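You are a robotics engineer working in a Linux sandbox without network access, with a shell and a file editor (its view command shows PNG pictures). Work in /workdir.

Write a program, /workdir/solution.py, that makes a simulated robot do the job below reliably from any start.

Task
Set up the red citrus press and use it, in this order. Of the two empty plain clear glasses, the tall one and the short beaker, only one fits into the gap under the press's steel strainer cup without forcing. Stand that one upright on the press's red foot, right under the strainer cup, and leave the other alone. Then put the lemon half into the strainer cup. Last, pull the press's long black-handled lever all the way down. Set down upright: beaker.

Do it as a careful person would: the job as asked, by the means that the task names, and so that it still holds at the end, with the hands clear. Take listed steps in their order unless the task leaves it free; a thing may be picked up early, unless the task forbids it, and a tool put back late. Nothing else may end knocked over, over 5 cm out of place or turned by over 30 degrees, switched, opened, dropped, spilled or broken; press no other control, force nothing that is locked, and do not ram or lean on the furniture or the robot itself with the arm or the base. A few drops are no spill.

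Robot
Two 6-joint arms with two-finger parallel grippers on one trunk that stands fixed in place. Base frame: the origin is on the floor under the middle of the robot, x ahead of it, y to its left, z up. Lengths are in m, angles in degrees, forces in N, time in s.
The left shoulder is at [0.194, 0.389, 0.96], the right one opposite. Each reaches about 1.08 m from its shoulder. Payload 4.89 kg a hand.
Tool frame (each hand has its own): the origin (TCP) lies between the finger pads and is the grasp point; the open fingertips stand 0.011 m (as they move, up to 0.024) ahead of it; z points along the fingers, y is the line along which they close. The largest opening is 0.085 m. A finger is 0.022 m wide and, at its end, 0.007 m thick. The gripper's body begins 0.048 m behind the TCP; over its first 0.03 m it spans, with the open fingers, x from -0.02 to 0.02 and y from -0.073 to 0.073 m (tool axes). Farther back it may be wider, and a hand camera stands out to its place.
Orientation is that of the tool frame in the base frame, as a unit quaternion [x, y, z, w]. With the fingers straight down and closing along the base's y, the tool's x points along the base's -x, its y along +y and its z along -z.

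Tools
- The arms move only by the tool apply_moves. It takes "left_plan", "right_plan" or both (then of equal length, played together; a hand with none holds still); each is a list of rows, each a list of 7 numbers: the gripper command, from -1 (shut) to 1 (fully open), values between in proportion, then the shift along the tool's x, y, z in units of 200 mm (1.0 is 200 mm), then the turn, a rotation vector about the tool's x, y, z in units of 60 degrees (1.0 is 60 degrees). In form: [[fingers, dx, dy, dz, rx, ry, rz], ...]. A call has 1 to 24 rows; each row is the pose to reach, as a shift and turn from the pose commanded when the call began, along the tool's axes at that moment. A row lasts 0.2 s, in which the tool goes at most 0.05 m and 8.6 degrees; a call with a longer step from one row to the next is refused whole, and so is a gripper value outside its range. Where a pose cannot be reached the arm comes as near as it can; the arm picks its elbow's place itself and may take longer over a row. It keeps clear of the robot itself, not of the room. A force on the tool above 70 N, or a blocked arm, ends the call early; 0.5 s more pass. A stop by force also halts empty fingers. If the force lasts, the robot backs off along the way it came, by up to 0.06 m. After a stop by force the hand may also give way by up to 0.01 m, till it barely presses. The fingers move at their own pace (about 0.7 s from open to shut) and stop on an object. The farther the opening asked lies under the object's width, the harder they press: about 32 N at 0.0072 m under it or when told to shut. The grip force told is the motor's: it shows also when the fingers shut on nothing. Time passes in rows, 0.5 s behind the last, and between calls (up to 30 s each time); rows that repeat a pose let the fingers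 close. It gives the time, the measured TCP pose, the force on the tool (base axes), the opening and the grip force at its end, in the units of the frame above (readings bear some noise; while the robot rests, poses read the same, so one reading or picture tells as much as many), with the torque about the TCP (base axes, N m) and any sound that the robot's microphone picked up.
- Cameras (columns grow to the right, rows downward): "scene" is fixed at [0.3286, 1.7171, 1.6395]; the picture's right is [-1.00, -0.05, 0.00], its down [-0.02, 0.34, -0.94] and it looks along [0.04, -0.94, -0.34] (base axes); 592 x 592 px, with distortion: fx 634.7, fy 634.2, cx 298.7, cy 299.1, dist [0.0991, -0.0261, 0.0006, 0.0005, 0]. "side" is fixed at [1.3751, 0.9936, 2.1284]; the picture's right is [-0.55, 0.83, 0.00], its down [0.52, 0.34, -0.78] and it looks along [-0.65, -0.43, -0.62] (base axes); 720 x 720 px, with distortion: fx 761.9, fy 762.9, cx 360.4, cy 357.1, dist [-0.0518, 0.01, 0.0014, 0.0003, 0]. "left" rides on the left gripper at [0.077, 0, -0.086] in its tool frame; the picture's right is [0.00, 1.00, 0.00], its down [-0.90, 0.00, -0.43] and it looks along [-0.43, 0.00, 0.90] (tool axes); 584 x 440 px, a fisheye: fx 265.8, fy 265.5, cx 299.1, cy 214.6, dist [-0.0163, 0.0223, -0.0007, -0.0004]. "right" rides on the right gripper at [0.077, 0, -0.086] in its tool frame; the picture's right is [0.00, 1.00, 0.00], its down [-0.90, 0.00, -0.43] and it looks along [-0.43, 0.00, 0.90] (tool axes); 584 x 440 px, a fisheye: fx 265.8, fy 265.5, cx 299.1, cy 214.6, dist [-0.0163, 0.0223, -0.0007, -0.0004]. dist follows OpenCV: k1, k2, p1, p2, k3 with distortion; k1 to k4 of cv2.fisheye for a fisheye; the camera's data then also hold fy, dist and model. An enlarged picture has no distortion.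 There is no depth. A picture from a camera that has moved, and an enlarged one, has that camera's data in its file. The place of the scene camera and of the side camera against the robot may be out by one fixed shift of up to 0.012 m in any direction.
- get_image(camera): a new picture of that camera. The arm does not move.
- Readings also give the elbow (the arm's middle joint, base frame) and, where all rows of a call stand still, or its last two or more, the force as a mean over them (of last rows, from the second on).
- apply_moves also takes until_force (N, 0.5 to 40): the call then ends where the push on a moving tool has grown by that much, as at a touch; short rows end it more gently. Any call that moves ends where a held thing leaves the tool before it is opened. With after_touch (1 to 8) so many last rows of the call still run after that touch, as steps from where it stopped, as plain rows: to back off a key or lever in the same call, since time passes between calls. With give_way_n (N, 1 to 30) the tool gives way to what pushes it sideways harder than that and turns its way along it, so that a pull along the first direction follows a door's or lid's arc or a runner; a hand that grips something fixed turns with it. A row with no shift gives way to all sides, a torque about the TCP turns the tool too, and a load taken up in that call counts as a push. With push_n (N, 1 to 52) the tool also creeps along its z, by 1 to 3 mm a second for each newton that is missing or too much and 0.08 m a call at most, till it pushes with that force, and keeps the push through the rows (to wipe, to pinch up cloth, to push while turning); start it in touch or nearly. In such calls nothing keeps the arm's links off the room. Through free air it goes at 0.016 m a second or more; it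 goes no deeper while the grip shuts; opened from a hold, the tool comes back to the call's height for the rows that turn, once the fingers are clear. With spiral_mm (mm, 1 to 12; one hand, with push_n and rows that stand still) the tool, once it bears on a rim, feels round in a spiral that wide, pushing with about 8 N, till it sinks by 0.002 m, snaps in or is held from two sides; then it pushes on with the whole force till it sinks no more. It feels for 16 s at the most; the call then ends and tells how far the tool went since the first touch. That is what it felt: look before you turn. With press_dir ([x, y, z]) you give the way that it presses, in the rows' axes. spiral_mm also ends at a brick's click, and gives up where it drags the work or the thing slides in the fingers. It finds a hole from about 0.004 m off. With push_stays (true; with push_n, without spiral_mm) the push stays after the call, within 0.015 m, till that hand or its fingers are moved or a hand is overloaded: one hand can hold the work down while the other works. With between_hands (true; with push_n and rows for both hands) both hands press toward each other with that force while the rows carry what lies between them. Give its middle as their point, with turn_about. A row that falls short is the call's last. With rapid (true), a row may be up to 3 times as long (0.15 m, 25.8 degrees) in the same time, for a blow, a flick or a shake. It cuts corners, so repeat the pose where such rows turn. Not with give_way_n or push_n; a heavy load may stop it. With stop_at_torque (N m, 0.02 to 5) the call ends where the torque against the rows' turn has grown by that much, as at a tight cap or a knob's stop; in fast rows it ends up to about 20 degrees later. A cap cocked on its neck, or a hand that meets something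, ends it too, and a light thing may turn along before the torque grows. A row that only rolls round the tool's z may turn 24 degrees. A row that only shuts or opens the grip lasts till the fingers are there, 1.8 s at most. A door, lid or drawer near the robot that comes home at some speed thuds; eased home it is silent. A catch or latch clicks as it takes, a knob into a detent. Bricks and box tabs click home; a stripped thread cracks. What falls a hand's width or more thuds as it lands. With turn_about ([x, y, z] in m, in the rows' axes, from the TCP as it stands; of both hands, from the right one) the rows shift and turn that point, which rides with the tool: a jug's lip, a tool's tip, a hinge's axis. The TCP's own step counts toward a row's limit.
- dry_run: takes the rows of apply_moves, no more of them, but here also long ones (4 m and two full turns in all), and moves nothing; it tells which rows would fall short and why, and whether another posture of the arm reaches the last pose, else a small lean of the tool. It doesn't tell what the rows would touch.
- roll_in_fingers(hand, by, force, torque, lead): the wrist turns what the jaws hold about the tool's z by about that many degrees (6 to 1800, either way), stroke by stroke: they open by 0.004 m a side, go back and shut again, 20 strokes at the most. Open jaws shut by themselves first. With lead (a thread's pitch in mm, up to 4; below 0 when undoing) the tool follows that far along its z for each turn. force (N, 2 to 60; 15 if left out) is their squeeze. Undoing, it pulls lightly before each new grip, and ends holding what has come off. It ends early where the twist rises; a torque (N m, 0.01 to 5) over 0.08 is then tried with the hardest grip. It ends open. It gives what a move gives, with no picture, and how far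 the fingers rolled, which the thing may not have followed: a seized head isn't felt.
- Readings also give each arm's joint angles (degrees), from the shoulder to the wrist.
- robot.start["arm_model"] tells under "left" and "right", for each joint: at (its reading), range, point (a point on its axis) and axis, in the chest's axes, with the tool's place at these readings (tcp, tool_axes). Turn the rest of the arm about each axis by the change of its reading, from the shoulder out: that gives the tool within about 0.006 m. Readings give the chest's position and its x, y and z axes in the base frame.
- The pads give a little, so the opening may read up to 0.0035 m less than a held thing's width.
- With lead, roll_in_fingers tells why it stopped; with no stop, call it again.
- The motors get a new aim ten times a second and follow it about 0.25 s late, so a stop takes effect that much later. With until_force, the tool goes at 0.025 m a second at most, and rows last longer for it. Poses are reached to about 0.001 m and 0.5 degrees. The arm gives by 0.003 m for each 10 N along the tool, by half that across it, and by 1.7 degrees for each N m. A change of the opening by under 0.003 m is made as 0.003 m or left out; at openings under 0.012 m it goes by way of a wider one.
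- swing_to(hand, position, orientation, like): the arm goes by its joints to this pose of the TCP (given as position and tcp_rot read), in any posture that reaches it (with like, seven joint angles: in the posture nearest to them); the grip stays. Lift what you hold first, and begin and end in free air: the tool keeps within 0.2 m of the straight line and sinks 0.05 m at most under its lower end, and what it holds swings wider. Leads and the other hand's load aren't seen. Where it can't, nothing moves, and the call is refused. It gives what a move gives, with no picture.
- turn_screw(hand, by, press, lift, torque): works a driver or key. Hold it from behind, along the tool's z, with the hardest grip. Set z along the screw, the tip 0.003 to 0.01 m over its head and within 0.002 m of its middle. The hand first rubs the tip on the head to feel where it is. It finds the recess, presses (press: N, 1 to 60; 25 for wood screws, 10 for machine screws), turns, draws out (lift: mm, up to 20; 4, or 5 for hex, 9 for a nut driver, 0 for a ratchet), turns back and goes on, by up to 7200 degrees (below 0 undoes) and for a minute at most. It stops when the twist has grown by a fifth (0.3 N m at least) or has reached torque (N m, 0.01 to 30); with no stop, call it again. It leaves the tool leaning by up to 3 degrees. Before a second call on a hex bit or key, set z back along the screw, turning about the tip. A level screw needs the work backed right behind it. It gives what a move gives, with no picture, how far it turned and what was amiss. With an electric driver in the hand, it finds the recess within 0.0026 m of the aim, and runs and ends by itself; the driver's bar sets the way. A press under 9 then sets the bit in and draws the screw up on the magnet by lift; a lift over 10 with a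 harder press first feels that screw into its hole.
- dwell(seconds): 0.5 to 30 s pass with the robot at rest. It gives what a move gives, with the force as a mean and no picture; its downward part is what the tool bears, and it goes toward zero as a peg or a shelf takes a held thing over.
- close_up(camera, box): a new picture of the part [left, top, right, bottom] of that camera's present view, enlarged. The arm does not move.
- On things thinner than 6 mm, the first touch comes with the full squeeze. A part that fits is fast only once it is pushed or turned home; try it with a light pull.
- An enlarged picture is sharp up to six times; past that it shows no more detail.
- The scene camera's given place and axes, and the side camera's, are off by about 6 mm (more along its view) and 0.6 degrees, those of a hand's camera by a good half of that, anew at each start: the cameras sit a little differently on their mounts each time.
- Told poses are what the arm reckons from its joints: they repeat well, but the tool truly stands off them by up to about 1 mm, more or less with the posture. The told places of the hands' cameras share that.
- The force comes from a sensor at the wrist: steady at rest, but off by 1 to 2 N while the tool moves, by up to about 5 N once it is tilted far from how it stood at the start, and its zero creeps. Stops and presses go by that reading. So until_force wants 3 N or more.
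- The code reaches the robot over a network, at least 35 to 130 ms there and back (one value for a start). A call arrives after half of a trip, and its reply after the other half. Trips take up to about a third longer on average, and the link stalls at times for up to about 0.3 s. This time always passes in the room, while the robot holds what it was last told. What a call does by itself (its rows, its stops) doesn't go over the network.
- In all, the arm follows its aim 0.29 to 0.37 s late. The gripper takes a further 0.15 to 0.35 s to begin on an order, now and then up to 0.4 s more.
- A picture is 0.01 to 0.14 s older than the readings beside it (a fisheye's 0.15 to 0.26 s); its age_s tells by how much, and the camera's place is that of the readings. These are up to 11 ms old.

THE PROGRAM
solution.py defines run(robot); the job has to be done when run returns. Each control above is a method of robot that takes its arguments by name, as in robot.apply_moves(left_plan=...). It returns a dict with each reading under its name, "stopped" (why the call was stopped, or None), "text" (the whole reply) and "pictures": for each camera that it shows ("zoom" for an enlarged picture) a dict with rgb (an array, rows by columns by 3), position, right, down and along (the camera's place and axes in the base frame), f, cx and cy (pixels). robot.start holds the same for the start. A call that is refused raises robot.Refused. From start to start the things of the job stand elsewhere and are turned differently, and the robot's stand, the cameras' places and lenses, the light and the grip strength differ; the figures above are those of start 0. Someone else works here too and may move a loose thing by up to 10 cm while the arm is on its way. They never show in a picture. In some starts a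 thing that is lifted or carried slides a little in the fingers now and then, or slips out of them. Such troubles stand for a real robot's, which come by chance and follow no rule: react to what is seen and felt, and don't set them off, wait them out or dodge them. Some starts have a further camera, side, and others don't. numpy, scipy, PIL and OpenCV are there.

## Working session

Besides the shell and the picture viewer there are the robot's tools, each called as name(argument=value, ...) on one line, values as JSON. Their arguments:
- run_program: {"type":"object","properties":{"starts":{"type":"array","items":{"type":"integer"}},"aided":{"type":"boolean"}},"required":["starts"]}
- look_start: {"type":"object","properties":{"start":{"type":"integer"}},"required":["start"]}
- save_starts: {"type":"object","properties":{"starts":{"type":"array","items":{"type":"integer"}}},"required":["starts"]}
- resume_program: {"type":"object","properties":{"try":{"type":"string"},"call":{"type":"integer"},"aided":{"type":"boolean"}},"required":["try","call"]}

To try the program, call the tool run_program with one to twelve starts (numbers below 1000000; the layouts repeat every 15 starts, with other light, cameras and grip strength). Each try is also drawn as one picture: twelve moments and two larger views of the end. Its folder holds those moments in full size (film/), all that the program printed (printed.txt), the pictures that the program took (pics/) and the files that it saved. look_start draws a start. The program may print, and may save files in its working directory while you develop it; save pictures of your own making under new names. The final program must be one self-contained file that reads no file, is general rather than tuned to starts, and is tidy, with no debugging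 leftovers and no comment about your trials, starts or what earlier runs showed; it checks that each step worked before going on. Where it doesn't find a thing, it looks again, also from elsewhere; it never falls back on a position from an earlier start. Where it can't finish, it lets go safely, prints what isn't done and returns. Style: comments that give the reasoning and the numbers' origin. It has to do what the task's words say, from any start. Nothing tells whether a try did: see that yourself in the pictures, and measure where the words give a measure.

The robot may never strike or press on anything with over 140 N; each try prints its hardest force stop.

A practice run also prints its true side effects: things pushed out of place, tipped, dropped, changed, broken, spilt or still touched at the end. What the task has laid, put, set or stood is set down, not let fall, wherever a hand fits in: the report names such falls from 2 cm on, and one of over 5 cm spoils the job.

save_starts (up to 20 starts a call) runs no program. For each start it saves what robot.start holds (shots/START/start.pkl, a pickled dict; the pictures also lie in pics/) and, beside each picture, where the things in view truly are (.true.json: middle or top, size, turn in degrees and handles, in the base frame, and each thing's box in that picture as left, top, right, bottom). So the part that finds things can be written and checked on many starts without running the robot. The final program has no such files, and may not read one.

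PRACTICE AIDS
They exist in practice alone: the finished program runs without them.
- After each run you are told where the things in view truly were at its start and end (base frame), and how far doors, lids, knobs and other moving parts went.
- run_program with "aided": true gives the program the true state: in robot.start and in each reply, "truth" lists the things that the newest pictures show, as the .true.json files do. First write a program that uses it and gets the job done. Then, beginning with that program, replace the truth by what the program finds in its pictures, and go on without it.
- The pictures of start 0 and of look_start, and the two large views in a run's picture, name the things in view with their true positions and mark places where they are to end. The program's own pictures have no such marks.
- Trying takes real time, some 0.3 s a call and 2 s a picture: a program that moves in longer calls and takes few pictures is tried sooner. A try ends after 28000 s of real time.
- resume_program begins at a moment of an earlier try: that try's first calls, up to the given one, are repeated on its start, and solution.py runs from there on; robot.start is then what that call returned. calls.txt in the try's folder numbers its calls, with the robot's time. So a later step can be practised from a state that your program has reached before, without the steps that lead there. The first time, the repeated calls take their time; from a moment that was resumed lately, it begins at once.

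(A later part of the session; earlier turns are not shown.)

run_program(starts=[302,303,304,305,306,307,308,309,310,311,312,313], aided=true)

```text
start 302: the program ran to its end; ended at 176 s after 127 calls; force stops 0; side effects: none; picture: runs/043_start302/film.png
truly, at the start (base frame, m): juice beaker middle [0.829, 0.139, 0.943], turned 98.0 degrees; foot of the press top [0.65, 0.01, 0.912], turned 0.0 degrees; lemon half middle [0.75, 0.398, 0.94], turned -31.0 degrees; press's strainer top [0.65, 0.01, 1.075], turned 0.0 degrees; press lever middle [0.65, -0.101, 1.298], turned to 100.0 degrees (shut 100.0, open 0.0); wooden board middle [0.75, 0.398, 0.911], turned 3.0 degrees; syrup pump middle [0.815, -0.001, 1.094], slid to -0.0 (shut 0.0, open 0.013)
truly, at the end (base frame, m): juice beaker middle [0.65, 0.011, 0.955], turned 98.0 degrees; foot of the press top [0.65, 0.01, 0.912], turned 0.0 degrees; lemon half middle [0.651, 0.011, 1.092], turned -31.0 degrees; press's strainer top [0.65, 0.01, 1.075], turned 0.0 degrees; press lever middle [0.65, -0.101, 1.298], turned to 100.0 degrees (shut 100.0, open 0.0); syrup pump middle [0.815, -0.001, 1.094], slid to -0.0 (shut 0.0, open 0.013)
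truly, parts that move: press lever turns from 100 (shut) to 0 (open) degrees: 100 at the start, -0 to 100 on the way, 100 at the end; syrup pump slides from 0 (shut) to 13 (open) mm: -0 at the start, -0 to -0 on the way, -0 at the end
Done: the beaker and the lemon half are in place, and the lever went all the way down.

start 303: the program ran to its end; ended at 184 s after 126 calls; force stops 0; side effects: none; picture: runs/043_start303/film.png
truly, at the start (base frame, m): juice beaker middle [0.748, 0.181, 0.943], turned -13.0 degrees; foot of the press top [0.65, 0.01, 0.912], turned 0.0 degrees; lemon half middle [0.88, 0.448, 0.94], turned 108.0 degrees; press's strainer top [0.65, 0.01, 1.075], turned 0.0 degrees; press lever middle [0.65, -0.101, 1.298], turned to 100.0 degrees (shut 100.0, open 0.0); syrup pump middle [0.815, -0.001, 1.094], slid to -0.0 (shut 0.0, open 0.013)
truly, at the end (base frame, m): juice beaker middle [0.65, 0.01, 0.955], turned -14.0 degrees; foot of the press top [0.65, 0.01, 0.912], turned 0.0 degrees; lemon half middle [0.649, 0.012, 1.092], turned 108.0 degrees; press's strainer top [0.65, 0.01, 1.075], turned 0.0 degrees; press lever middle [0.65, -0.101, 1.298], turned to 100.0 degrees (shut 100.0, open 0.0); syrup pump middle [0.815, -0.001, 1.094], slid to -0.0 (shut 0.0, open 0.013)
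truly, parts that move: press lever turns from 100 (shut) to 0 (open) degrees: 100 at the start, -0 to 100 on the way, 100 at the end; syrup pump slides from 0 (shut) to 13 (open) mm: -0 at the start, -0 to -0 on the way, -0 at the end
Done: the beaker and the lemon half are in place, and the lever went all the way down.

start 304: the program ran to its end; ended at 210 s after 157 calls; force stops 0; side effects: none; picture: runs/043_start304/film.png
truly, at the start (base frame, m): juice beaker middle [0.853, 0.213, 0.943], turned -144.0 degrees; foot of the press top [0.7, 0.01, 0.912], turned 0.0 degrees; lemon half middle [0.821, 0.374, 0.94], turned 14.0 degrees; press's strainer top [0.7, 0.01, 1.075], turned 0.0 degrees; press lever middle [0.7, -0.101, 1.298], turned to 100.0 degrees (shut 100.0, open 0.0)
truly, at the end (base frame, m): juice beaker middle [0.699, 0.011, 0.955], turned -143.0 degrees; foot of the press top [0.7, 0.01, 0.912], turned 0.0 degrees; lemon half middle [0.701, 0.009, 1.092], turned 16.0 degrees; press's strainer top [0.7, 0.01, 1.075], turned 0.0 degrees; press lever middle [0.7, -0.101, 1.298], turned to 100.0 degrees (shut 100.0, open 0.0); syrup pump middle [0.865, -0.001, 1.094], slid to -0.0 (shut 0.0, open 0.013)
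truly, parts that move: press lever turns from 100 (shut) to 0 (open) degrees: 100 at the start, 0 to 100 on the way, 100 at the end; syrup pump slides from 0 (shut) to 13 (open) mm: -0 at the start, -0 to -0 on the way, -0 at the end
The lemon half is not where it was seen.
Done: the beaker and the lemon half are in place, and the lever went all the way down.

start 305: the program ran to its end; ended at 184 s after 129 calls; force stops 0; side effects: none; picture: runs/043_start305/film.png
truly, at the start (base frame, m): juice beaker middle [0.852, 0.072, 0.943], turned 65.0 degrees; foot of the press top [0.7, -0.04, 0.912], turned 0.0 degrees; lemon half middle [0.786, 0.334, 0.94], turned -60.0 degrees; press's strainer top [0.7, -0.04, 1.075], turned 0.0 degrees; press lever middle [0.7, -0.151, 1.298], turned to 100.0 degrees (shut 100.0, open 0.0); syrup pump middle [0.865, -0.051, 1.094], slid to -0.0 (shut 0.0, open 0.013)
truly, at the end (base frame, m): juice beaker middle [0.701, -0.04, 0.955], turned 65.0 degrees; foot of the press top [0.7, -0.04, 0.912], turned 0.0 degrees; lemon half middle [0.702, -0.04, 1.092], turned -59.0 degrees; press's strainer top [0.7, -0.04, 1.075], turned 0.0 degrees; press lever middle [0.7, -0.151, 1.298], turned to 100.0 degrees (shut 100.0, open 0.0); syrup pump middle [0.865, -0.051, 1.094], slid to -0.0 (shut 0.0, open 0.013)
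truly, parts that move: press lever turns from 100 (shut) to 0 (open) degrees: 100 at the start, -0 to 100 on the way, 100 at the end; syrup pump slides from 0 (shut) to 13 (open) mm: -0 at the start, -0 to -0 on the way, -0 at the end
Done: the beaker and the lemon half are in place, and the lever went all the way down.

start 306: the program ran to its end; ended at 194 s after 138 calls; force stops 0; side effects: none; picture: runs/043_start306/film.png
truly, at the start (base frame, m): juice beaker middle [0.751, 0.088, 0.943], turned 46.0 degrees; foot of the press top [0.65, -0.04, 0.912], turned 0.0 degrees; lemon half middle [0.815, 0.242, 0.94], turned 67.0 degrees; press's strainer top [0.65, -0.04, 1.075], turned 0.0 degrees; press lever middle [0.65, -0.151, 1.298], turned to 100.0 degrees (shut 100.0, open 0.0); wooden board middle [0.75, 0.284, 0.911], turned 3.0 degrees; syrup pump middle [0.815, -0.051, 1.094], slid to -0.0 (shut 0.0, open 0.013)
truly, at the end (base frame, m): juice beaker middle [0.651, -0.04, 0.955], turned 50.0 degrees; foot of the press top [0.65, -0.04, 0.912], turned 0.0 degrees; lemon half middle [0.652, -0.039, 1.092], turned 67.0 degrees; press's strainer top [0.65, -0.04, 1.075], turned 0.0 degrees; press lever middle [0.65, -0.151, 1.298], turned to 100.0 degrees (shut 100.0, open 0.0); syrup pump middle [0.815, -0.051, 1.094], slid to -0.0 (shut 0.0, open 0.013)
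truly, parts that move: press lever turns from 100 (shut) to 0 (open) degrees: 100 at the start, -0 to 100 on the way, 100 at the end; syrup pump slides from 0 (shut) to 13 (open) mm: -0 at the start, -0 to -0 on the way, -0 at the end
Done: the beaker and the lemon half are in place, and the lever went all the way down.

start 307: the program ran to its end; ended at 240 s after 164 calls; force stops 0; side effects: none; picture: runs/043_start307/film.png
truly, at the start (base frame, m): juice beaker middle [0.363, 0.561, 0.943], turned 179.0 degrees; foot of the press top [0.523, 0.396, 0.912], turned 45.0 degrees; lemon half middle [0.286, 0.803, 0.94], turned 57.0 degrees; press's strainer top [0.523, 0.396, 1.075], turned 45.0 degrees; press lever middle [0.601, 0.318, 1.298], turned to 100.0 degrees (shut 100.0, open 0.0)
truly, at the end (base frame, m): juice beaker middle [0.523, 0.396, 0.955], turned 175.0 degrees; foot of the press top [0.523, 0.396, 0.912], turned 45.0 degrees; lemon half middle [0.523, 0.398, 1.093], turned 56.0 degrees; press's strainer top [0.523, 0.396, 1.075], turned 45.0 degrees; press lever middle [0.601, 0.318, 1.298], turned to 100.0 degrees (shut 100.0, open 0.0); syrup pump middle [0.648, 0.505, 1.094], slid to -0.0 (shut 0.0, open 0.013)
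truly, parts that move: press lever turns from 100 (shut) to 0 (open) degrees: 100 at the start, -0 to 100 on the way, 100 at the end; syrup pump slides from 0 (shut) to 13 (open) mm: -0 at the start, -0 to -0 on the way, -0 at the end; second bar drawer unit drawer slides from 0 (shut) to 475 (open) mm: 0 at the start, 0 to 0 on the way, 0 at the end
Done: the beaker and the lemon half are in place, and the lever went all the way down.

start 308: the program ran to its end; ended at 202 s after 147 calls; force stops 0; side effects: none; picture: runs/043_start308/film.png
truly, at the start (base frame, m): juice beaker middle [0.777, 0.04, 0.943], turned 10.0 degrees; foot of the press top [0.65, -0.09, 0.912], turned 0.0 degrees; lemon half middle [0.82, 0.355, 0.94], turned 73.0 degrees; press's strainer top [0.65, -0.09, 1.075], turned 0.0 degrees; press lever middle [0.65, -0.201, 1.298], turned to 100.0 degrees (shut 100.0, open 0.0); syrup pump middle [0.815, -0.101, 1.094], slid to -0.0 (shut 0.0, open 0.013); wooden board middle [0.75, 0.389, 0.911], turned 3.0 degrees; sugar syrup bottle middle [0.815, -0.12, 0.981], turned 180.0 degrees
truly, at the end (base frame, m): juice beaker middle [0.65, -0.09, 0.955], turned 10.0 degrees; foot of the press top [0.65, -0.09, 0.912], turned 0.0 degrees; lemon half middle [0.651, -0.088, 1.092], turned 73.0 degrees; press's strainer top [0.65, -0.09, 1.075], turned 0.0 degrees; press lever middle [0.65, -0.201, 1.298], turned to 100.0 degrees (shut 100.0, open 0.0); syrup pump middle [0.815, -0.101, 1.094], slid to -0.0 (shut 0.0, open 0.013)
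truly, parts that move: press lever turns from 100 (shut) to 0 (open) degrees: 100 at the start, -0 to 100 on the way, 100 at the end; syrup pump slides from 0 (shut) to 13 (open) mm: -0 at the start, -0 to -0 on the way, -0 at the end; second bar drawer unit drawer slides from 0 (shut) to 475 (open) mm: 0 at the start, 0 to 0 on the way, 0 at the end
Done: the beaker and the lemon half are in place, and the lever went all the way down.

start 309: the program ran to its end; ended at 180 s after 128 calls; force stops 0; side effects: none; picture: runs/043_start309/film.png
truly, at the start (base frame, m): juice beaker middle [0.809, 0.105, 0.943], turned -110.0 degrees; foot of the press top [0.7, -0.09, 0.912], turned 0.0 degrees; lemon half middle [1.031, 0.326, 0.94], turned -18.0 degrees; press's strainer top [0.7, -0.09, 1.075], turned 0.0 degrees; press lever middle [0.7, -0.201, 1.298], turned to 100.0 degrees (shut 100.0, open 0.0); syrup pump middle [0.865, -0.101, 1.094], slid to -0.0 (shut 0.0, open 0.013)
truly, at the end (base frame, m): juice beaker middle [0.7, -0.09, 0.955], turned -110.0 degrees; foot of the press top [0.7, -0.09, 0.912], turned 0.0 degrees; lemon half middle [0.698, -0.09, 1.093], turned -18.0 degrees; press's strainer top [0.7, -0.09, 1.075], turned 0.0 degrees; press lever middle [0.7, -0.201, 1.298], turned to 100.0 degrees (shut 100.0, open 0.0); syrup pump middle [0.865, -0.101, 1.094], slid to -0.0 (shut 0.0, open 0.013)
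truly, parts that move: press lever turns from 100 (shut) to 0 (open) degrees: 100 at the start, -0 to 100 on the way, 100 at the end; syrup pump slides from 0 (shut) to 13 (open) mm: -0 at the start, -0 to -0 on the way, -0 at the end; top bar drawer unit drawer slides from 0 (shut) to 475 (open) mm: 0 at the start, 0 to 0 on the way, 0 at the end; second bar drawer unit drawer slides from 0 (shut) to 475 (open) mm: 0 at the start, 0 to 0 on the way, 0 at the end
Done: the beaker and the lemon half are in place, and the lever went all the way down.

start 310: the program ran to its end; ended at 220 s after 158 calls; force stops 0; side effects: none; picture: runs/043_start310/film.png
truly, at the start (base frame, m): juice beaker middle [0.842, 0.185, 0.943], turned -130.0 degrees; foot of the press top [0.7, -0.04, 0.912], turned 0.0 degrees; lemon half middle [0.793, 0.375, 0.94], turned 145.0 degrees; press's strainer top [0.7, -0.04, 1.075], turned 0.0 degrees; press lever middle [0.7, -0.151, 1.298], turned to 100.0 degrees (shut 100.0, open 0.0); syrup pump middle [0.865, -0.051, 1.094], slid to -0.0 (shut 0.0, open 0.013)
truly, at the end (base frame, m): juice beaker middle [0.701, -0.042, 0.955], turned -129.0 degrees; foot of the press top [0.7, -0.04, 0.912], turned 0.0 degrees; lemon half middle [0.7, -0.039, 1.092], turned 145.0 degrees; press's strainer top [0.7, -0.04, 1.075], turned 0.0 degrees; press lever middle [0.7, -0.151, 1.298], turned to 100.0 degrees (shut 100.0, open 0.0); syrup pump middle [0.865, -0.051, 1.094], slid to -0.0 (shut 0.0, open 0.013)
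truly, parts that move: press lever turns from 100 (shut) to 0 (open) degrees: 100 at the start, -0 to 100 on the way, 100 at the end; syrup pump slides from 0 (shut) to 13 (open) mm: -0 at the start, -0 to -0 on the way, -0 at the end
The beaker is not where it was seen.
Done: the beaker and the lemon half are in place, and the lever went all the way down.

start 311: the program ran to its end; ended at 223 s after 158 calls; force stops 0; side effects: none; picture: runs/043_start311/film.png
truly, at the start (base frame, m): juice beaker middle [0.866, 0.16, 0.943], turned -160.0 degrees; foot of the press top [0.65, -0.04, 0.912], turned 0.0 degrees; lemon half middle [0.835, 0.367, 0.94], turned 166.0 degrees; press's strainer top [0.65, -0.04, 1.075], turned 0.0 degrees; press lever middle [0.65, -0.151, 1.298], turned to 100.0 degrees (shut 100.0, open 0.0); wooden board middle [0.75, 0.343, 0.911], turned 3.0 degrees; syrup pump middle [0.815, -0.051, 1.094], slid to -0.0 (shut 0.0, open 0.013)
truly, at the end (base frame, m): juice beaker middle [0.653, -0.042, 0.955], turned -166.0 degrees; foot of the press top [0.65, -0.04, 0.912], turned 0.0 degrees; lemon half middle [0.651, -0.041, 1.092], turned 166.0 degrees; press's strainer top [0.65, -0.04, 1.075], turned 0.0 degrees; press lever middle [0.65, -0.151, 1.298], turned to 100.0 degrees (shut 100.0, open 0.0); syrup pump middle [0.815, -0.051, 1.094], slid to -0.0 (shut 0.0, open 0.013)
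truly, parts that move: press lever turns from 100 (shut) to 0 (open) degrees: 100 at the start, -0 to 100 on the way, 100 at the end; syrup pump slides from 0 (shut) to 13 (open) mm: -0 at the start, -0 to -0 on the way, -0 at the end; top bar drawer unit drawer slides from 0 (shut) to 475 (open) mm: 0 at the start, 0 to 0 on the way, 0 at the end; second bar drawer unit drawer slides from 0 (shut) to 475 (open) mm: 0 at the start, 0 to 0 on the way, 0 at the end
The beaker is not where it was seen.
Done: the beaker and the lemon half are in place, and the lever went all the way down.

start 312: the program ran to its end; ended at 212 s after 157 calls; force stops 0; side effects: none; picture: runs/043_start312/film.png
truly, at the start (base frame, m): juice beaker middle [0.699, 0.211, 0.943], turned 93.0 degrees; foot of the press top [0.7, -0.04, 0.912], turned 0.0 degrees; lemon half middle [0.752, 0.332, 0.94], turned 164.0 degrees; press's strainer top [0.7, -0.04, 1.075], turned 0.0 degrees; press lever middle [0.7, -0.151, 1.298], turned to 100.0 degrees (shut 100.0, open 0.0); wooden board middle [0.688, 0.385, 0.911], turned 3.0 degrees; syrup pump middle [0.865, -0.051, 1.094], slid to -0.0 (shut 0.0, open 0.013)
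truly, at the end (base frame, m): juice beaker middle [0.701, -0.041, 0.955], turned 93.0 degrees; foot of the press top [0.7, -0.04, 0.912], turned 0.0 degrees; lemon half middle [0.702, -0.038, 1.092], turned 169.0 degrees; press's strainer top [0.7, -0.04, 1.075], turned 0.0 degrees; press lever middle [0.7, -0.151, 1.298], turned to 100.0 degrees (shut 100.0, open 0.0); syrup pump middle [0.865, -0.051, 1.094], slid to -0.0 (shut 0.0, open 0.013)
truly, parts that move: press lever turns from 100 (shut) to 0 (open) degrees: 100 at the start, -0 to 100 on the way, 100 at the end; syrup pump slides from 0 (shut) to 13 (open) mm: -0 at the start, -0 to -0 on the way, -0 at the end
The lemon half is not where it was seen.
Done: the beaker and the lemon half are in place, and the lever went all the way down.

start 313: the program ran to its end; ended at 183 s after 128 calls; force stops 0; side effects: none; picture: runs/043_start313/film.png
truly, at the start (base frame, m): juice beaker middle [0.684, 0.145, 0.943], turned -104.0 degrees; foot of the press top [0.7, -0.04, 0.912], turned 0.0 degrees; lemon half middle [0.764, 0.32, 0.94], turned 42.0 degrees; press's strainer top [0.7, -0.04, 1.075], turned 0.0 degrees; press lever middle [0.7, -0.151, 1.298], turned to 100.0 degrees (shut 100.0, open 0.0); wooden board middle [0.8, 0.329, 0.911], turned 3.0 degrees; syrup pump middle [0.865, -0.051, 1.094], slid to -0.0 (shut 0.0, open 0.013)
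truly, at the end (base frame, m): juice beaker middle [0.701, -0.04, 0.955], turned -104.0 degrees; foot of the press top [0.7, -0.04, 0.912], turned 0.0 degrees; lemon half middle [0.702, -0.038, 1.092], turned 43.0 degrees; press's strainer top [0.7, -0.04, 1.075], turned 0.0 degrees; press lever middle [0.7, -0.151, 1.298], turned to 100.0 degrees (shut 100.0, open 0.0); syrup pump middle [0.865, -0.051, 1.094], slid to -0.0 (shut 0.0, open 0.013)
truly, parts that move: press lever turns from 100 (shut) to 0 (open) degrees: 100 at the start, -0 to 100 on the way, 100 at the end; syrup pump slides from 0 (shut) to 13 (open) mm: -0 at the start, -0 to -0 on the way, -0 at the end
Done: the beaker and the lemon half are in place, and the lever went all the way down.
```

```bash
cd /workdir; cp lib.py solution.py; python3 rep.py 043
```

```text
302(2) l.98 S[l0.6,b0.9,tFalse] b.68 b.61 | l.97 S[b1.5,l1.1,t1.8] l.97 l.94 | b.60 left(-15,0,1)True off 1/1 S23 F42 min-0.0
303(3) l.97 S[l1.4,b0.7,tFalse] b.62 b.61 | l.97 S[b0.5,l2.0,t2.2] l.85 l.91 | b.61 left(-15,0,1)True off 0/2 S28 F40 min-0.0
304(4) l.98 S[l3.9,b1.7,tFalse] b.71 b.56 | l.97 S[b1.2,l2.7,t3.5] l?.30 | l.98 S[b1.2,l2.9,t4.2] l.88 l.78 | b.57 left(0,-20,1)True off 1/1 S36 F39 min0.0
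305(5) l.99 S[l3.4,b0.4,tFalse] b.62 b.59 | l.98 S[b1.8,l3.0,t3.1] l.97 l.90 | b.60 right(0,-20,1)True off 1/2 S28 F35 min-0.0
306(6) l.98 S[l2.3,b0.4,t1.2] b.73 b.63 | l.98 S[b0.6,l2.5,t3.5] l.96 l.83 | b.65 right(0,-20,1)True off 1/2 S32 F43 min-0.0
307(7) l.97 S[l2.1,b0.9,t2.6] b.64 | l.98 S[l0.8,b2.0,t1.4] b.62 b.54 | l.97 S[b0.6,l2.1,t3.4] l.94 l.86 | b.54 right(0,0,1)True off 0/2 S28 F31 min-0.0
308(8) l.98 S[l0.6,b1.6,t4.1] b.55 b.59 | l.98 S[b1.2,l0.1,t2.1] l.97 l.96 | b.61 right(0,-20,1)True off 0/2 S26 F42 min-0.0
309(9) l.62 S[l1.8,b1.5,tFalse] b.62 b.58 | l.93 S[b0.4,l1.6,t2.0] l.83 l.88 | b.54 right(0,0,1)True off 0/2 S30 F36 min-0.0
310(10) l.98 S[l0.3,b2.0,tFalse] b?.18 | l.97 S[l0.6,b1.6,t3.4] b.70 b.62 | l.98 S[b1.1,l1.1,t5.0] l.96 l.95 | b.59 right(0,-20,1)True off 2/1 S38 F43 min-0.0
311(11) l.97 S[l2.1,b3.5,tFalse] b?.18 | l.96 S[l3.0,b2.1,t3.5] b.62 b.61 | l.96 S[b0.6,l1.1,t3.5] l.87 l.85 | b.60 right(0,-20,1)True off 4/1 S41 F44 min-0.0
312(12) l.98 S[l1.4,b0.7,t0.9] b.54 b.67 | l.98 S[b0.9,l2.0,t2.5] l?.17 | l.96 S[b0.9,l0.9,t0.9] l.92 l.93 | b.62 right(0,-20,1)True off 1/3 S22 F43 min-0.0
313(13) l.97 S[l1.1,b1.4,tFalse] b.66 b.67 | l.97 S[b0.5,l0.7,t1.0] l.97 l.87 | b.67 right(0,-20,1)True off 1/3 S33 F40 min-0.0
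```

```bash
cd /workdir; md5sum solution.py old/solution_ok_15of15.py
```

```text
db80c51d79550ddc656c34a4c0bd6a95  solution.py
db80c51d79550ddc656c34a4c0bd6a95  old/solution_ok_15of15.py
```

run_program(starts=[700001,700002,700003,700004,700005,700006,700007,700008,700009,700010])

```text
start 700001: the program ran to its end; ended at 199 s after 138 calls; force stops 0; side effects: none; picture: runs/044_start700001/film.png
truly, at the start (base frame, m): juice beaker middle [0.866, 0.16, 0.943], turned -160.0 degrees; foot of the press top [0.65, -0.04, 0.912], turned 0.0 degrees; lemon half middle [0.835, 0.367, 0.94], turned 166.0 degrees; press's strainer top [0.65, -0.04, 1.075], turned 0.0 degrees; press lever middle [0.65, -0.151, 1.298], turned to 100.0 degrees (shut 100.0, open 0.0); wooden board middle [0.75, 0.343, 0.911], turned 3.0 degrees; syrup pump middle [0.815, -0.051, 1.094], slid to -0.0 (shut 0.0, open 0.013)
truly, at the end (base frame, m): juice beaker middle [0.649, -0.041, 0.955], turned -170.0 degrees; foot of the press top [0.65, -0.04, 0.912], turned 0.0 degrees; lemon half middle [0.651, -0.04, 1.092], turned 166.0 degrees; press's strainer top [0.65, -0.04, 1.075], turned 0.0 degrees; press lever middle [0.65, -0.151, 1.298], turned to 100.0 degrees (shut 100.0, open 0.0); syrup pump middle [0.815, -0.051, 1.094], slid to -0.0 (shut 0.0, open 0.013)
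truly, parts that move: press lever turns from 100 (shut) to 0 (open) degrees: 100 at the start, -0 to 100 on the way, 100 at the end; syrup pump slides from 0 (shut) to 13 (open) mm: -0 at the start, -0 to -0 on the way, -0 at the end; top bar drawer unit drawer slides from 0 (shut) to 475 (open) mm: 0 at the start, 0 to 0 on the way, 0 at the end; second bar drawer unit drawer slides from 0 (shut) to 475 (open) mm: 0 at the start, 0 to 0 on the way, 0 at the end
Done: the beaker and the lemon half are in place, and the lever went all the way down.

start 700002: the program ran to its end; ended at 184 s after 129 calls; force stops 0; side effects: none; picture: runs/044_start700002/film.png
truly, at the start (base frame, m): juice beaker middle [0.699, 0.211, 0.943], turned 93.0 degrees; foot of the press top [0.7, -0.04, 0.912], turned 0.0 degrees; lemon half middle [0.752, 0.332, 0.94], turned 164.0 degrees; press's strainer top [0.7, -0.04, 1.075], turned 0.0 degrees; press lever middle [0.7, -0.151, 1.298], turned to 100.0 degrees (shut 100.0, open 0.0); wooden board middle [0.688, 0.385, 0.911], turned 3.0 degrees; syrup pump middle [0.865, -0.051, 1.094], slid to -0.0 (shut 0.0, open 0.013)
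truly, at the end (base frame, m): juice beaker middle [0.701, -0.039, 0.955], turned 93.0 degrees; foot of the press top [0.7, -0.04, 0.912], turned 0.0 degrees; lemon half middle [0.701, -0.037, 1.092], turned 164.0 degrees; press's strainer top [0.7, -0.04, 1.075], turned 0.0 degrees; press lever middle [0.7, -0.151, 1.298], turned to 100.0 degrees (shut 100.0, open 0.0); syrup pump middle [0.865, -0.051, 1.094], slid to -0.0 (shut 0.0, open 0.013)
truly, parts that move: press lever turns from 100 (shut) to 0 (open) degrees: 100 at the start, 0 to 100 on the way, 100 at the end; syrup pump slides from 0 (shut) to 13 (open) mm: -0 at the start, -0 to -0 on the way, -0 at the end
Done: the beaker and the lemon half are in place, and the lever went all the way down.

start 700003: the program ran to its end; ended at 183 s after 128 calls; force stops 0; side effects: none; picture: runs/044_start700003/film.png
truly, at the start (base frame, m): juice beaker middle [0.684, 0.145, 0.943], turned -104.0 degrees; foot of the press top [0.7, -0.04, 0.912], turned 0.0 degrees; lemon half middle [0.764, 0.32, 0.94], turned 42.0 degrees; press's strainer top [0.7, -0.04, 1.075], turned 0.0 degrees; press lever middle [0.7, -0.151, 1.298], turned to 100.0 degrees (shut 100.0, open 0.0); wooden board middle [0.8, 0.329, 0.911], turned 3.0 degrees; syrup pump middle [0.865, -0.051, 1.094], slid to -0.0 (shut 0.0, open 0.013)
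truly, at the end (base frame, m): juice beaker middle [0.7, -0.04, 0.955], turned -105.0 degrees; foot of the press top [0.7, -0.04, 0.912], turned 0.0 degrees; lemon half middle [0.701, -0.041, 1.092], turned 43.0 degrees; press's strainer top [0.7, -0.04, 1.075], turned 0.0 degrees; press lever middle [0.7, -0.151, 1.298], turned to 100.0 degrees (shut 100.0, open 0.0); syrup pump middle [0.865, -0.051, 1.094], slid to -0.0 (shut 0.0, open 0.013)
truly, parts that move: press lever turns from 100 (shut) to 0 (open) degrees: 100 at the start, -0 to 100 on the way, 100 at the end; syrup pump slides from 0 (shut) to 13 (open) mm: -0 at the start, -0 to -0 on the way, -0 at the end
Done: the beaker and the lemon half are in place, and the lever went all the way down.

start 700004: the program ran to its end; ended at 227 s after 172 calls; force stops 0; side effects: none; picture: runs/044_start700004/film.png
truly, at the start (base frame, m): juice beaker middle [0.926, 0.075, 0.943], turned 139.0 degrees; foot of the press top [0.7, -0.09, 0.912], turned 0.0 degrees; lemon half middle [0.784, 0.232, 0.94], turned -53.0 degrees; press's strainer top [0.7, -0.09, 1.075], turned 0.0 degrees; press lever middle [0.7, -0.201, 1.298], turned to 100.0 degrees (shut 100.0, open 0.0); syrup pump middle [0.865, -0.101, 1.094], slid to -0.0 (shut 0.0, open 0.013); wooden board middle [0.8, 0.249, 0.911], turned 3.0 degrees
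truly, at the end (base frame, m): juice beaker middle [0.7, -0.089, 0.955], turned 141.0 degrees; foot of the press top [0.7, -0.09, 0.912], turned 0.0 degrees; lemon half middle [0.7, -0.089, 1.092], turned -53.0 degrees; press's strainer top [0.7, -0.09, 1.075], turned 0.0 degrees; press lever middle [0.7, -0.201, 1.298], turned to 100.0 degrees (shut 100.0, open 0.0); syrup pump middle [0.865, -0.101, 1.094], slid to -0.0 (shut 0.0, open 0.013)
truly, parts that move: press lever turns from 100 (shut) to 0 (open) degrees: 100 at the start, -0 to 100 on the way, 100 at the end; syrup pump slides from 0 (shut) to 13 (open) mm: -0 at the start, -0 to -0 on the way, -0 at the end
The beaker is not where it was seen.
Done: the beaker and the lemon half are in place, and the lever went all the way down.

start 700005: the program ran to its end; ended at 220 s after 152 calls; force stops 0; side effects: none; picture: runs/044_start700005/film.png
truly, at the start (base frame, m): juice beaker middle [0.513, 0.641, 0.943], turned 67.0 degrees; foot of the press top [0.488, 0.502, 0.912], turned 45.0 degrees; lemon half middle [0.305, 0.84, 0.94], turned 22.0 degrees; press's strainer top [0.488, 0.502, 1.075], turned 45.0 degrees; press lever middle [0.566, 0.424, 1.298], turned to 100.0 degrees (shut 100.0, open 0.0)
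truly, at the end (base frame, m): juice beaker middle [0.487, 0.502, 0.955], turned 66.0 degrees; foot of the press top [0.488, 0.502, 0.912], turned 45.0 degrees; lemon half middle [0.487, 0.504, 1.092], turned 21.0 degrees; press's strainer top [0.488, 0.502, 1.075], turned 45.0 degrees; press lever middle [0.566, 0.424, 1.298], turned to 100.0 degrees (shut 100.0, open 0.0)
truly, parts that move: press lever turns from 100 (shut) to 0 (open) degrees: 100 at the start, -0 to 100 on the way, 100 at the end; syrup pump slides from 0 (shut) to 13 (open) mm: -0 at the start, -0 to -0 on the way, -0 at the end
The beaker is not where it was seen.
Done: the beaker and the lemon half are in place, and the lever went all the way down.

start 700006: the program ran to its end; ended at 209 s after 156 calls; force stops 0; side effects: none; picture: runs/044_start700006/film.png
truly, at the start (base frame, m): juice beaker middle [0.662, 0.078, 0.943], turned 159.0 degrees; foot of the press top [0.7, -0.09, 0.912], turned 0.0 degrees; lemon half middle [0.893, 0.403, 0.94], turned 91.0 degrees; press's strainer top [0.7, -0.09, 1.075], turned 0.0 degrees; press lever middle [0.7, -0.201, 1.298], turned to 100.0 degrees (shut 100.0, open 0.0); syrup pump middle [0.865, -0.101, 1.094], slid to -0.0 (shut 0.0, open 0.013)
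truly, at the end (base frame, m): juice beaker middle [0.699, -0.09, 0.955], turned 159.0 degrees; foot of the press top [0.7, -0.09, 0.912], turned 0.0 degrees; lemon half middle [0.7, -0.087, 1.092], turned 91.0 degrees; press's strainer top [0.7, -0.09, 1.075], turned 0.0 degrees; press lever middle [0.7, -0.201, 1.298], turned to 100.0 degrees (shut 100.0, open 0.0); syrup pump middle [0.865, -0.101, 1.094], slid to -0.0 (shut 0.0, open 0.013)
truly, parts that move: press lever turns from 100 (shut) to 0 (open) degrees: 100 at the start, -0 to 100 on the way, 100 at the end; syrup pump slides from 0 (shut) to 13 (open) mm: -0 at the start, -0 to -0 on the way, -0 at the end; top bar drawer unit drawer slides from 0 (shut) to 475 (open) mm: 0 at the start, 0 to 0 on the way, 0 at the end; second bar drawer unit drawer slides from 0 (shut) to 475 (open) mm: 0 at the start, 0 to 0 on the way, 0 at the end
The beaker is not where it was seen.
Done: the beaker and the lemon half are in place, and the lever went all the way down.

start 700007: the program ran to its end; ended at 232 s after 174 calls; force stops 0; side effects: none; picture: runs/044_start700007/film.png
truly, at the start (base frame, m): juice beaker middle [0.829, 0.139, 0.943], turned 98.0 degrees; foot of the press top [0.65, 0.01, 0.912], turned 0.0 degrees; lemon half middle [0.75, 0.398, 0.94], turned -31.0 degrees; press's strainer top [0.65, 0.01, 1.075], turned 0.0 degrees; press lever middle [0.65, -0.101, 1.298], turned to 100.0 degrees (shut 100.0, open 0.0); wooden board middle [0.75, 0.398, 0.911], turned 3.0 degrees; syrup pump middle [0.815, -0.001, 1.094], slid to -0.0 (shut 0.0, open 0.013)
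truly, at the end (base frame, m): juice beaker middle [0.649, 0.01, 0.955], turned 98.0 degrees; foot of the press top [0.65, 0.01, 0.912], turned 0.0 degrees; lemon half middle [0.651, 0.011, 1.092], turned -31.0 degrees; press's strainer top [0.65, 0.01, 1.075], turned 0.0 degrees; press lever middle [0.65, -0.101, 1.298], turned to 100.0 degrees (shut 100.0, open 0.0); syrup pump middle [0.815, -0.001, 1.094], slid to -0.0 (shut 0.0, open 0.013)
truly, parts that move: press lever turns from 100 (shut) to 0 (open) degrees: 100 at the start, -0 to 100 on the way, 100 at the end; syrup pump slides from 0 (shut) to 13 (open) mm: -0 at the start, -0 to -0 on the way, -0 at the end
The lemon half slipped out of the fingers.
Done: the beaker and the lemon half are in place, and the lever went all the way down.

start 700008: the program ran to its end; ended at 186 s after 126 calls; force stops 0; side effects: none; picture: runs/044_start700008/film.png
truly, at the start (base frame, m): juice beaker middle [0.748, 0.181, 0.943], turned -13.0 degrees; foot of the press top [0.65, 0.01, 0.912], turned 0.0 degrees; lemon half middle [0.88, 0.448, 0.94], turned 108.0 degrees; press's strainer top [0.65, 0.01, 1.075], turned 0.0 degrees; press lever middle [0.65, -0.101, 1.298], turned to 100.0 degrees (shut 100.0, open 0.0); syrup pump middle [0.815, -0.001, 1.094], slid to -0.0 (shut 0.0, open 0.013)
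truly, at the end (base frame, m): juice beaker middle [0.648, 0.009, 0.955], turned -4.0 degrees; foot of the press top [0.65, 0.01, 0.912], turned 0.0 degrees; lemon half middle [0.65, 0.009, 1.092], turned 108.0 degrees; press's strainer top [0.65, 0.01, 1.075], turned 0.0 degrees; press lever middle [0.65, -0.101, 1.298], turned to 100.0 degrees (shut 100.0, open 0.0); syrup pump middle [0.815, -0.001, 1.094], slid to -0.0 (shut 0.0, open 0.013)
truly, parts that move: press lever turns from 100 (shut) to 0 (open) degrees: 100 at the start, -0 to 100 on the way, 100 at the end; syrup pump slides from 0 (shut) to 13 (open) mm: -0 at the start, -0 to -0 on the way, -0 at the end; second bar drawer unit drawer slides from 0 (shut) to 475 (open) mm: 0 at the start, 0 to 0 on the way, 0 at the end
Done: the beaker and the lemon half are in place, and the lever went all the way down.

start 700009: the program ran to its end; ended at 242 s after 176 calls; force stops 0; side effects: none; picture: runs/044_start700009/film.png
truly, at the start (base frame, m): juice beaker middle [0.853, 0.213, 0.943], turned -144.0 degrees; foot of the press top [0.7, 0.01, 0.912], turned 0.0 degrees; lemon half middle [0.821, 0.374, 0.94], turned 14.0 degrees; press's strainer top [0.7, 0.01, 1.075], turned 0.0 degrees; press lever middle [0.7, -0.101, 1.298], turned to 100.0 degrees (shut 100.0, open 0.0)
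truly, at the end (base frame, m): juice beaker middle [0.7, 0.009, 0.955], turned -143.0 degrees; foot of the press top [0.7, 0.01, 0.912], turned 0.0 degrees; lemon half middle [0.702, 0.012, 1.092], turned 14.0 degrees; press's strainer top [0.7, 0.01, 1.075], turned 0.0 degrees; press lever middle [0.7, -0.101, 1.298], turned to 100.0 degrees (shut 100.0, open 0.0); syrup pump middle [0.865, -0.001, 1.094], slid to -0.0 (shut 0.0, open 0.013)
truly, parts that move: press lever turns from 100 (shut) to 0 (open) degrees: 100 at the start, -0 to 100 on the way, 100 at the end; syrup pump slides from 0 (shut) to 13 (open) mm: -0 at the start, -0 to -0 on the way, -0 at the end
The beaker slid by 0.012 m in the fingers.
The beaker is not where it was seen.
Done: the beaker and the lemon half are in place, and the lever went all the way down.

start 700010: the program ran to its end; ended at 217 s after 140 calls; force stops 0; side effects: none; picture: runs/044_start700010/film.png
truly, at the start (base frame, m): juice beaker middle [0.852, 0.072, 0.943], turned 65.0 degrees; foot of the press top [0.7, -0.04, 0.912], turned 0.0 degrees; lemon half middle [0.786, 0.334, 0.94], turned -60.0 degrees; press's strainer top [0.7, -0.04, 1.075], turned 0.0 degrees; press lever middle [0.7, -0.151, 1.298], turned to 100.0 degrees (shut 100.0, open 0.0); syrup pump middle [0.865, -0.051, 1.094], slid to -0.0 (shut 0.0, open 0.013)
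truly, at the end (base frame, m): juice beaker middle [0.699, -0.041, 0.955], turned 68.0 degrees; foot of the press top [0.7, -0.04, 0.912], turned 0.0 degrees; lemon half middle [0.701, -0.038, 1.092], turned -60.0 degrees; press's strainer top [0.7, -0.04, 1.075], turned 0.0 degrees; press lever middle [0.7, -0.151, 1.298], turned to 100.0 degrees (shut 100.0, open 0.0); syrup pump middle [0.865, -0.051, 1.094], slid to -0.0 (shut 0.0, open 0.013)
truly, parts that move: press lever turns from 100 (shut) to 0 (open) degrees: 100 at the start, -0 to 100 on the way, 100 at the end; syrup pump slides from 0 (shut) to 13 (open) mm: -0 at the start, -0 to -0 on the way, -0 at the end
The beaker slid by 0.013 m in the fingers.
Done: the beaker and the lemon half are in place, and the lever went all the way down.
```

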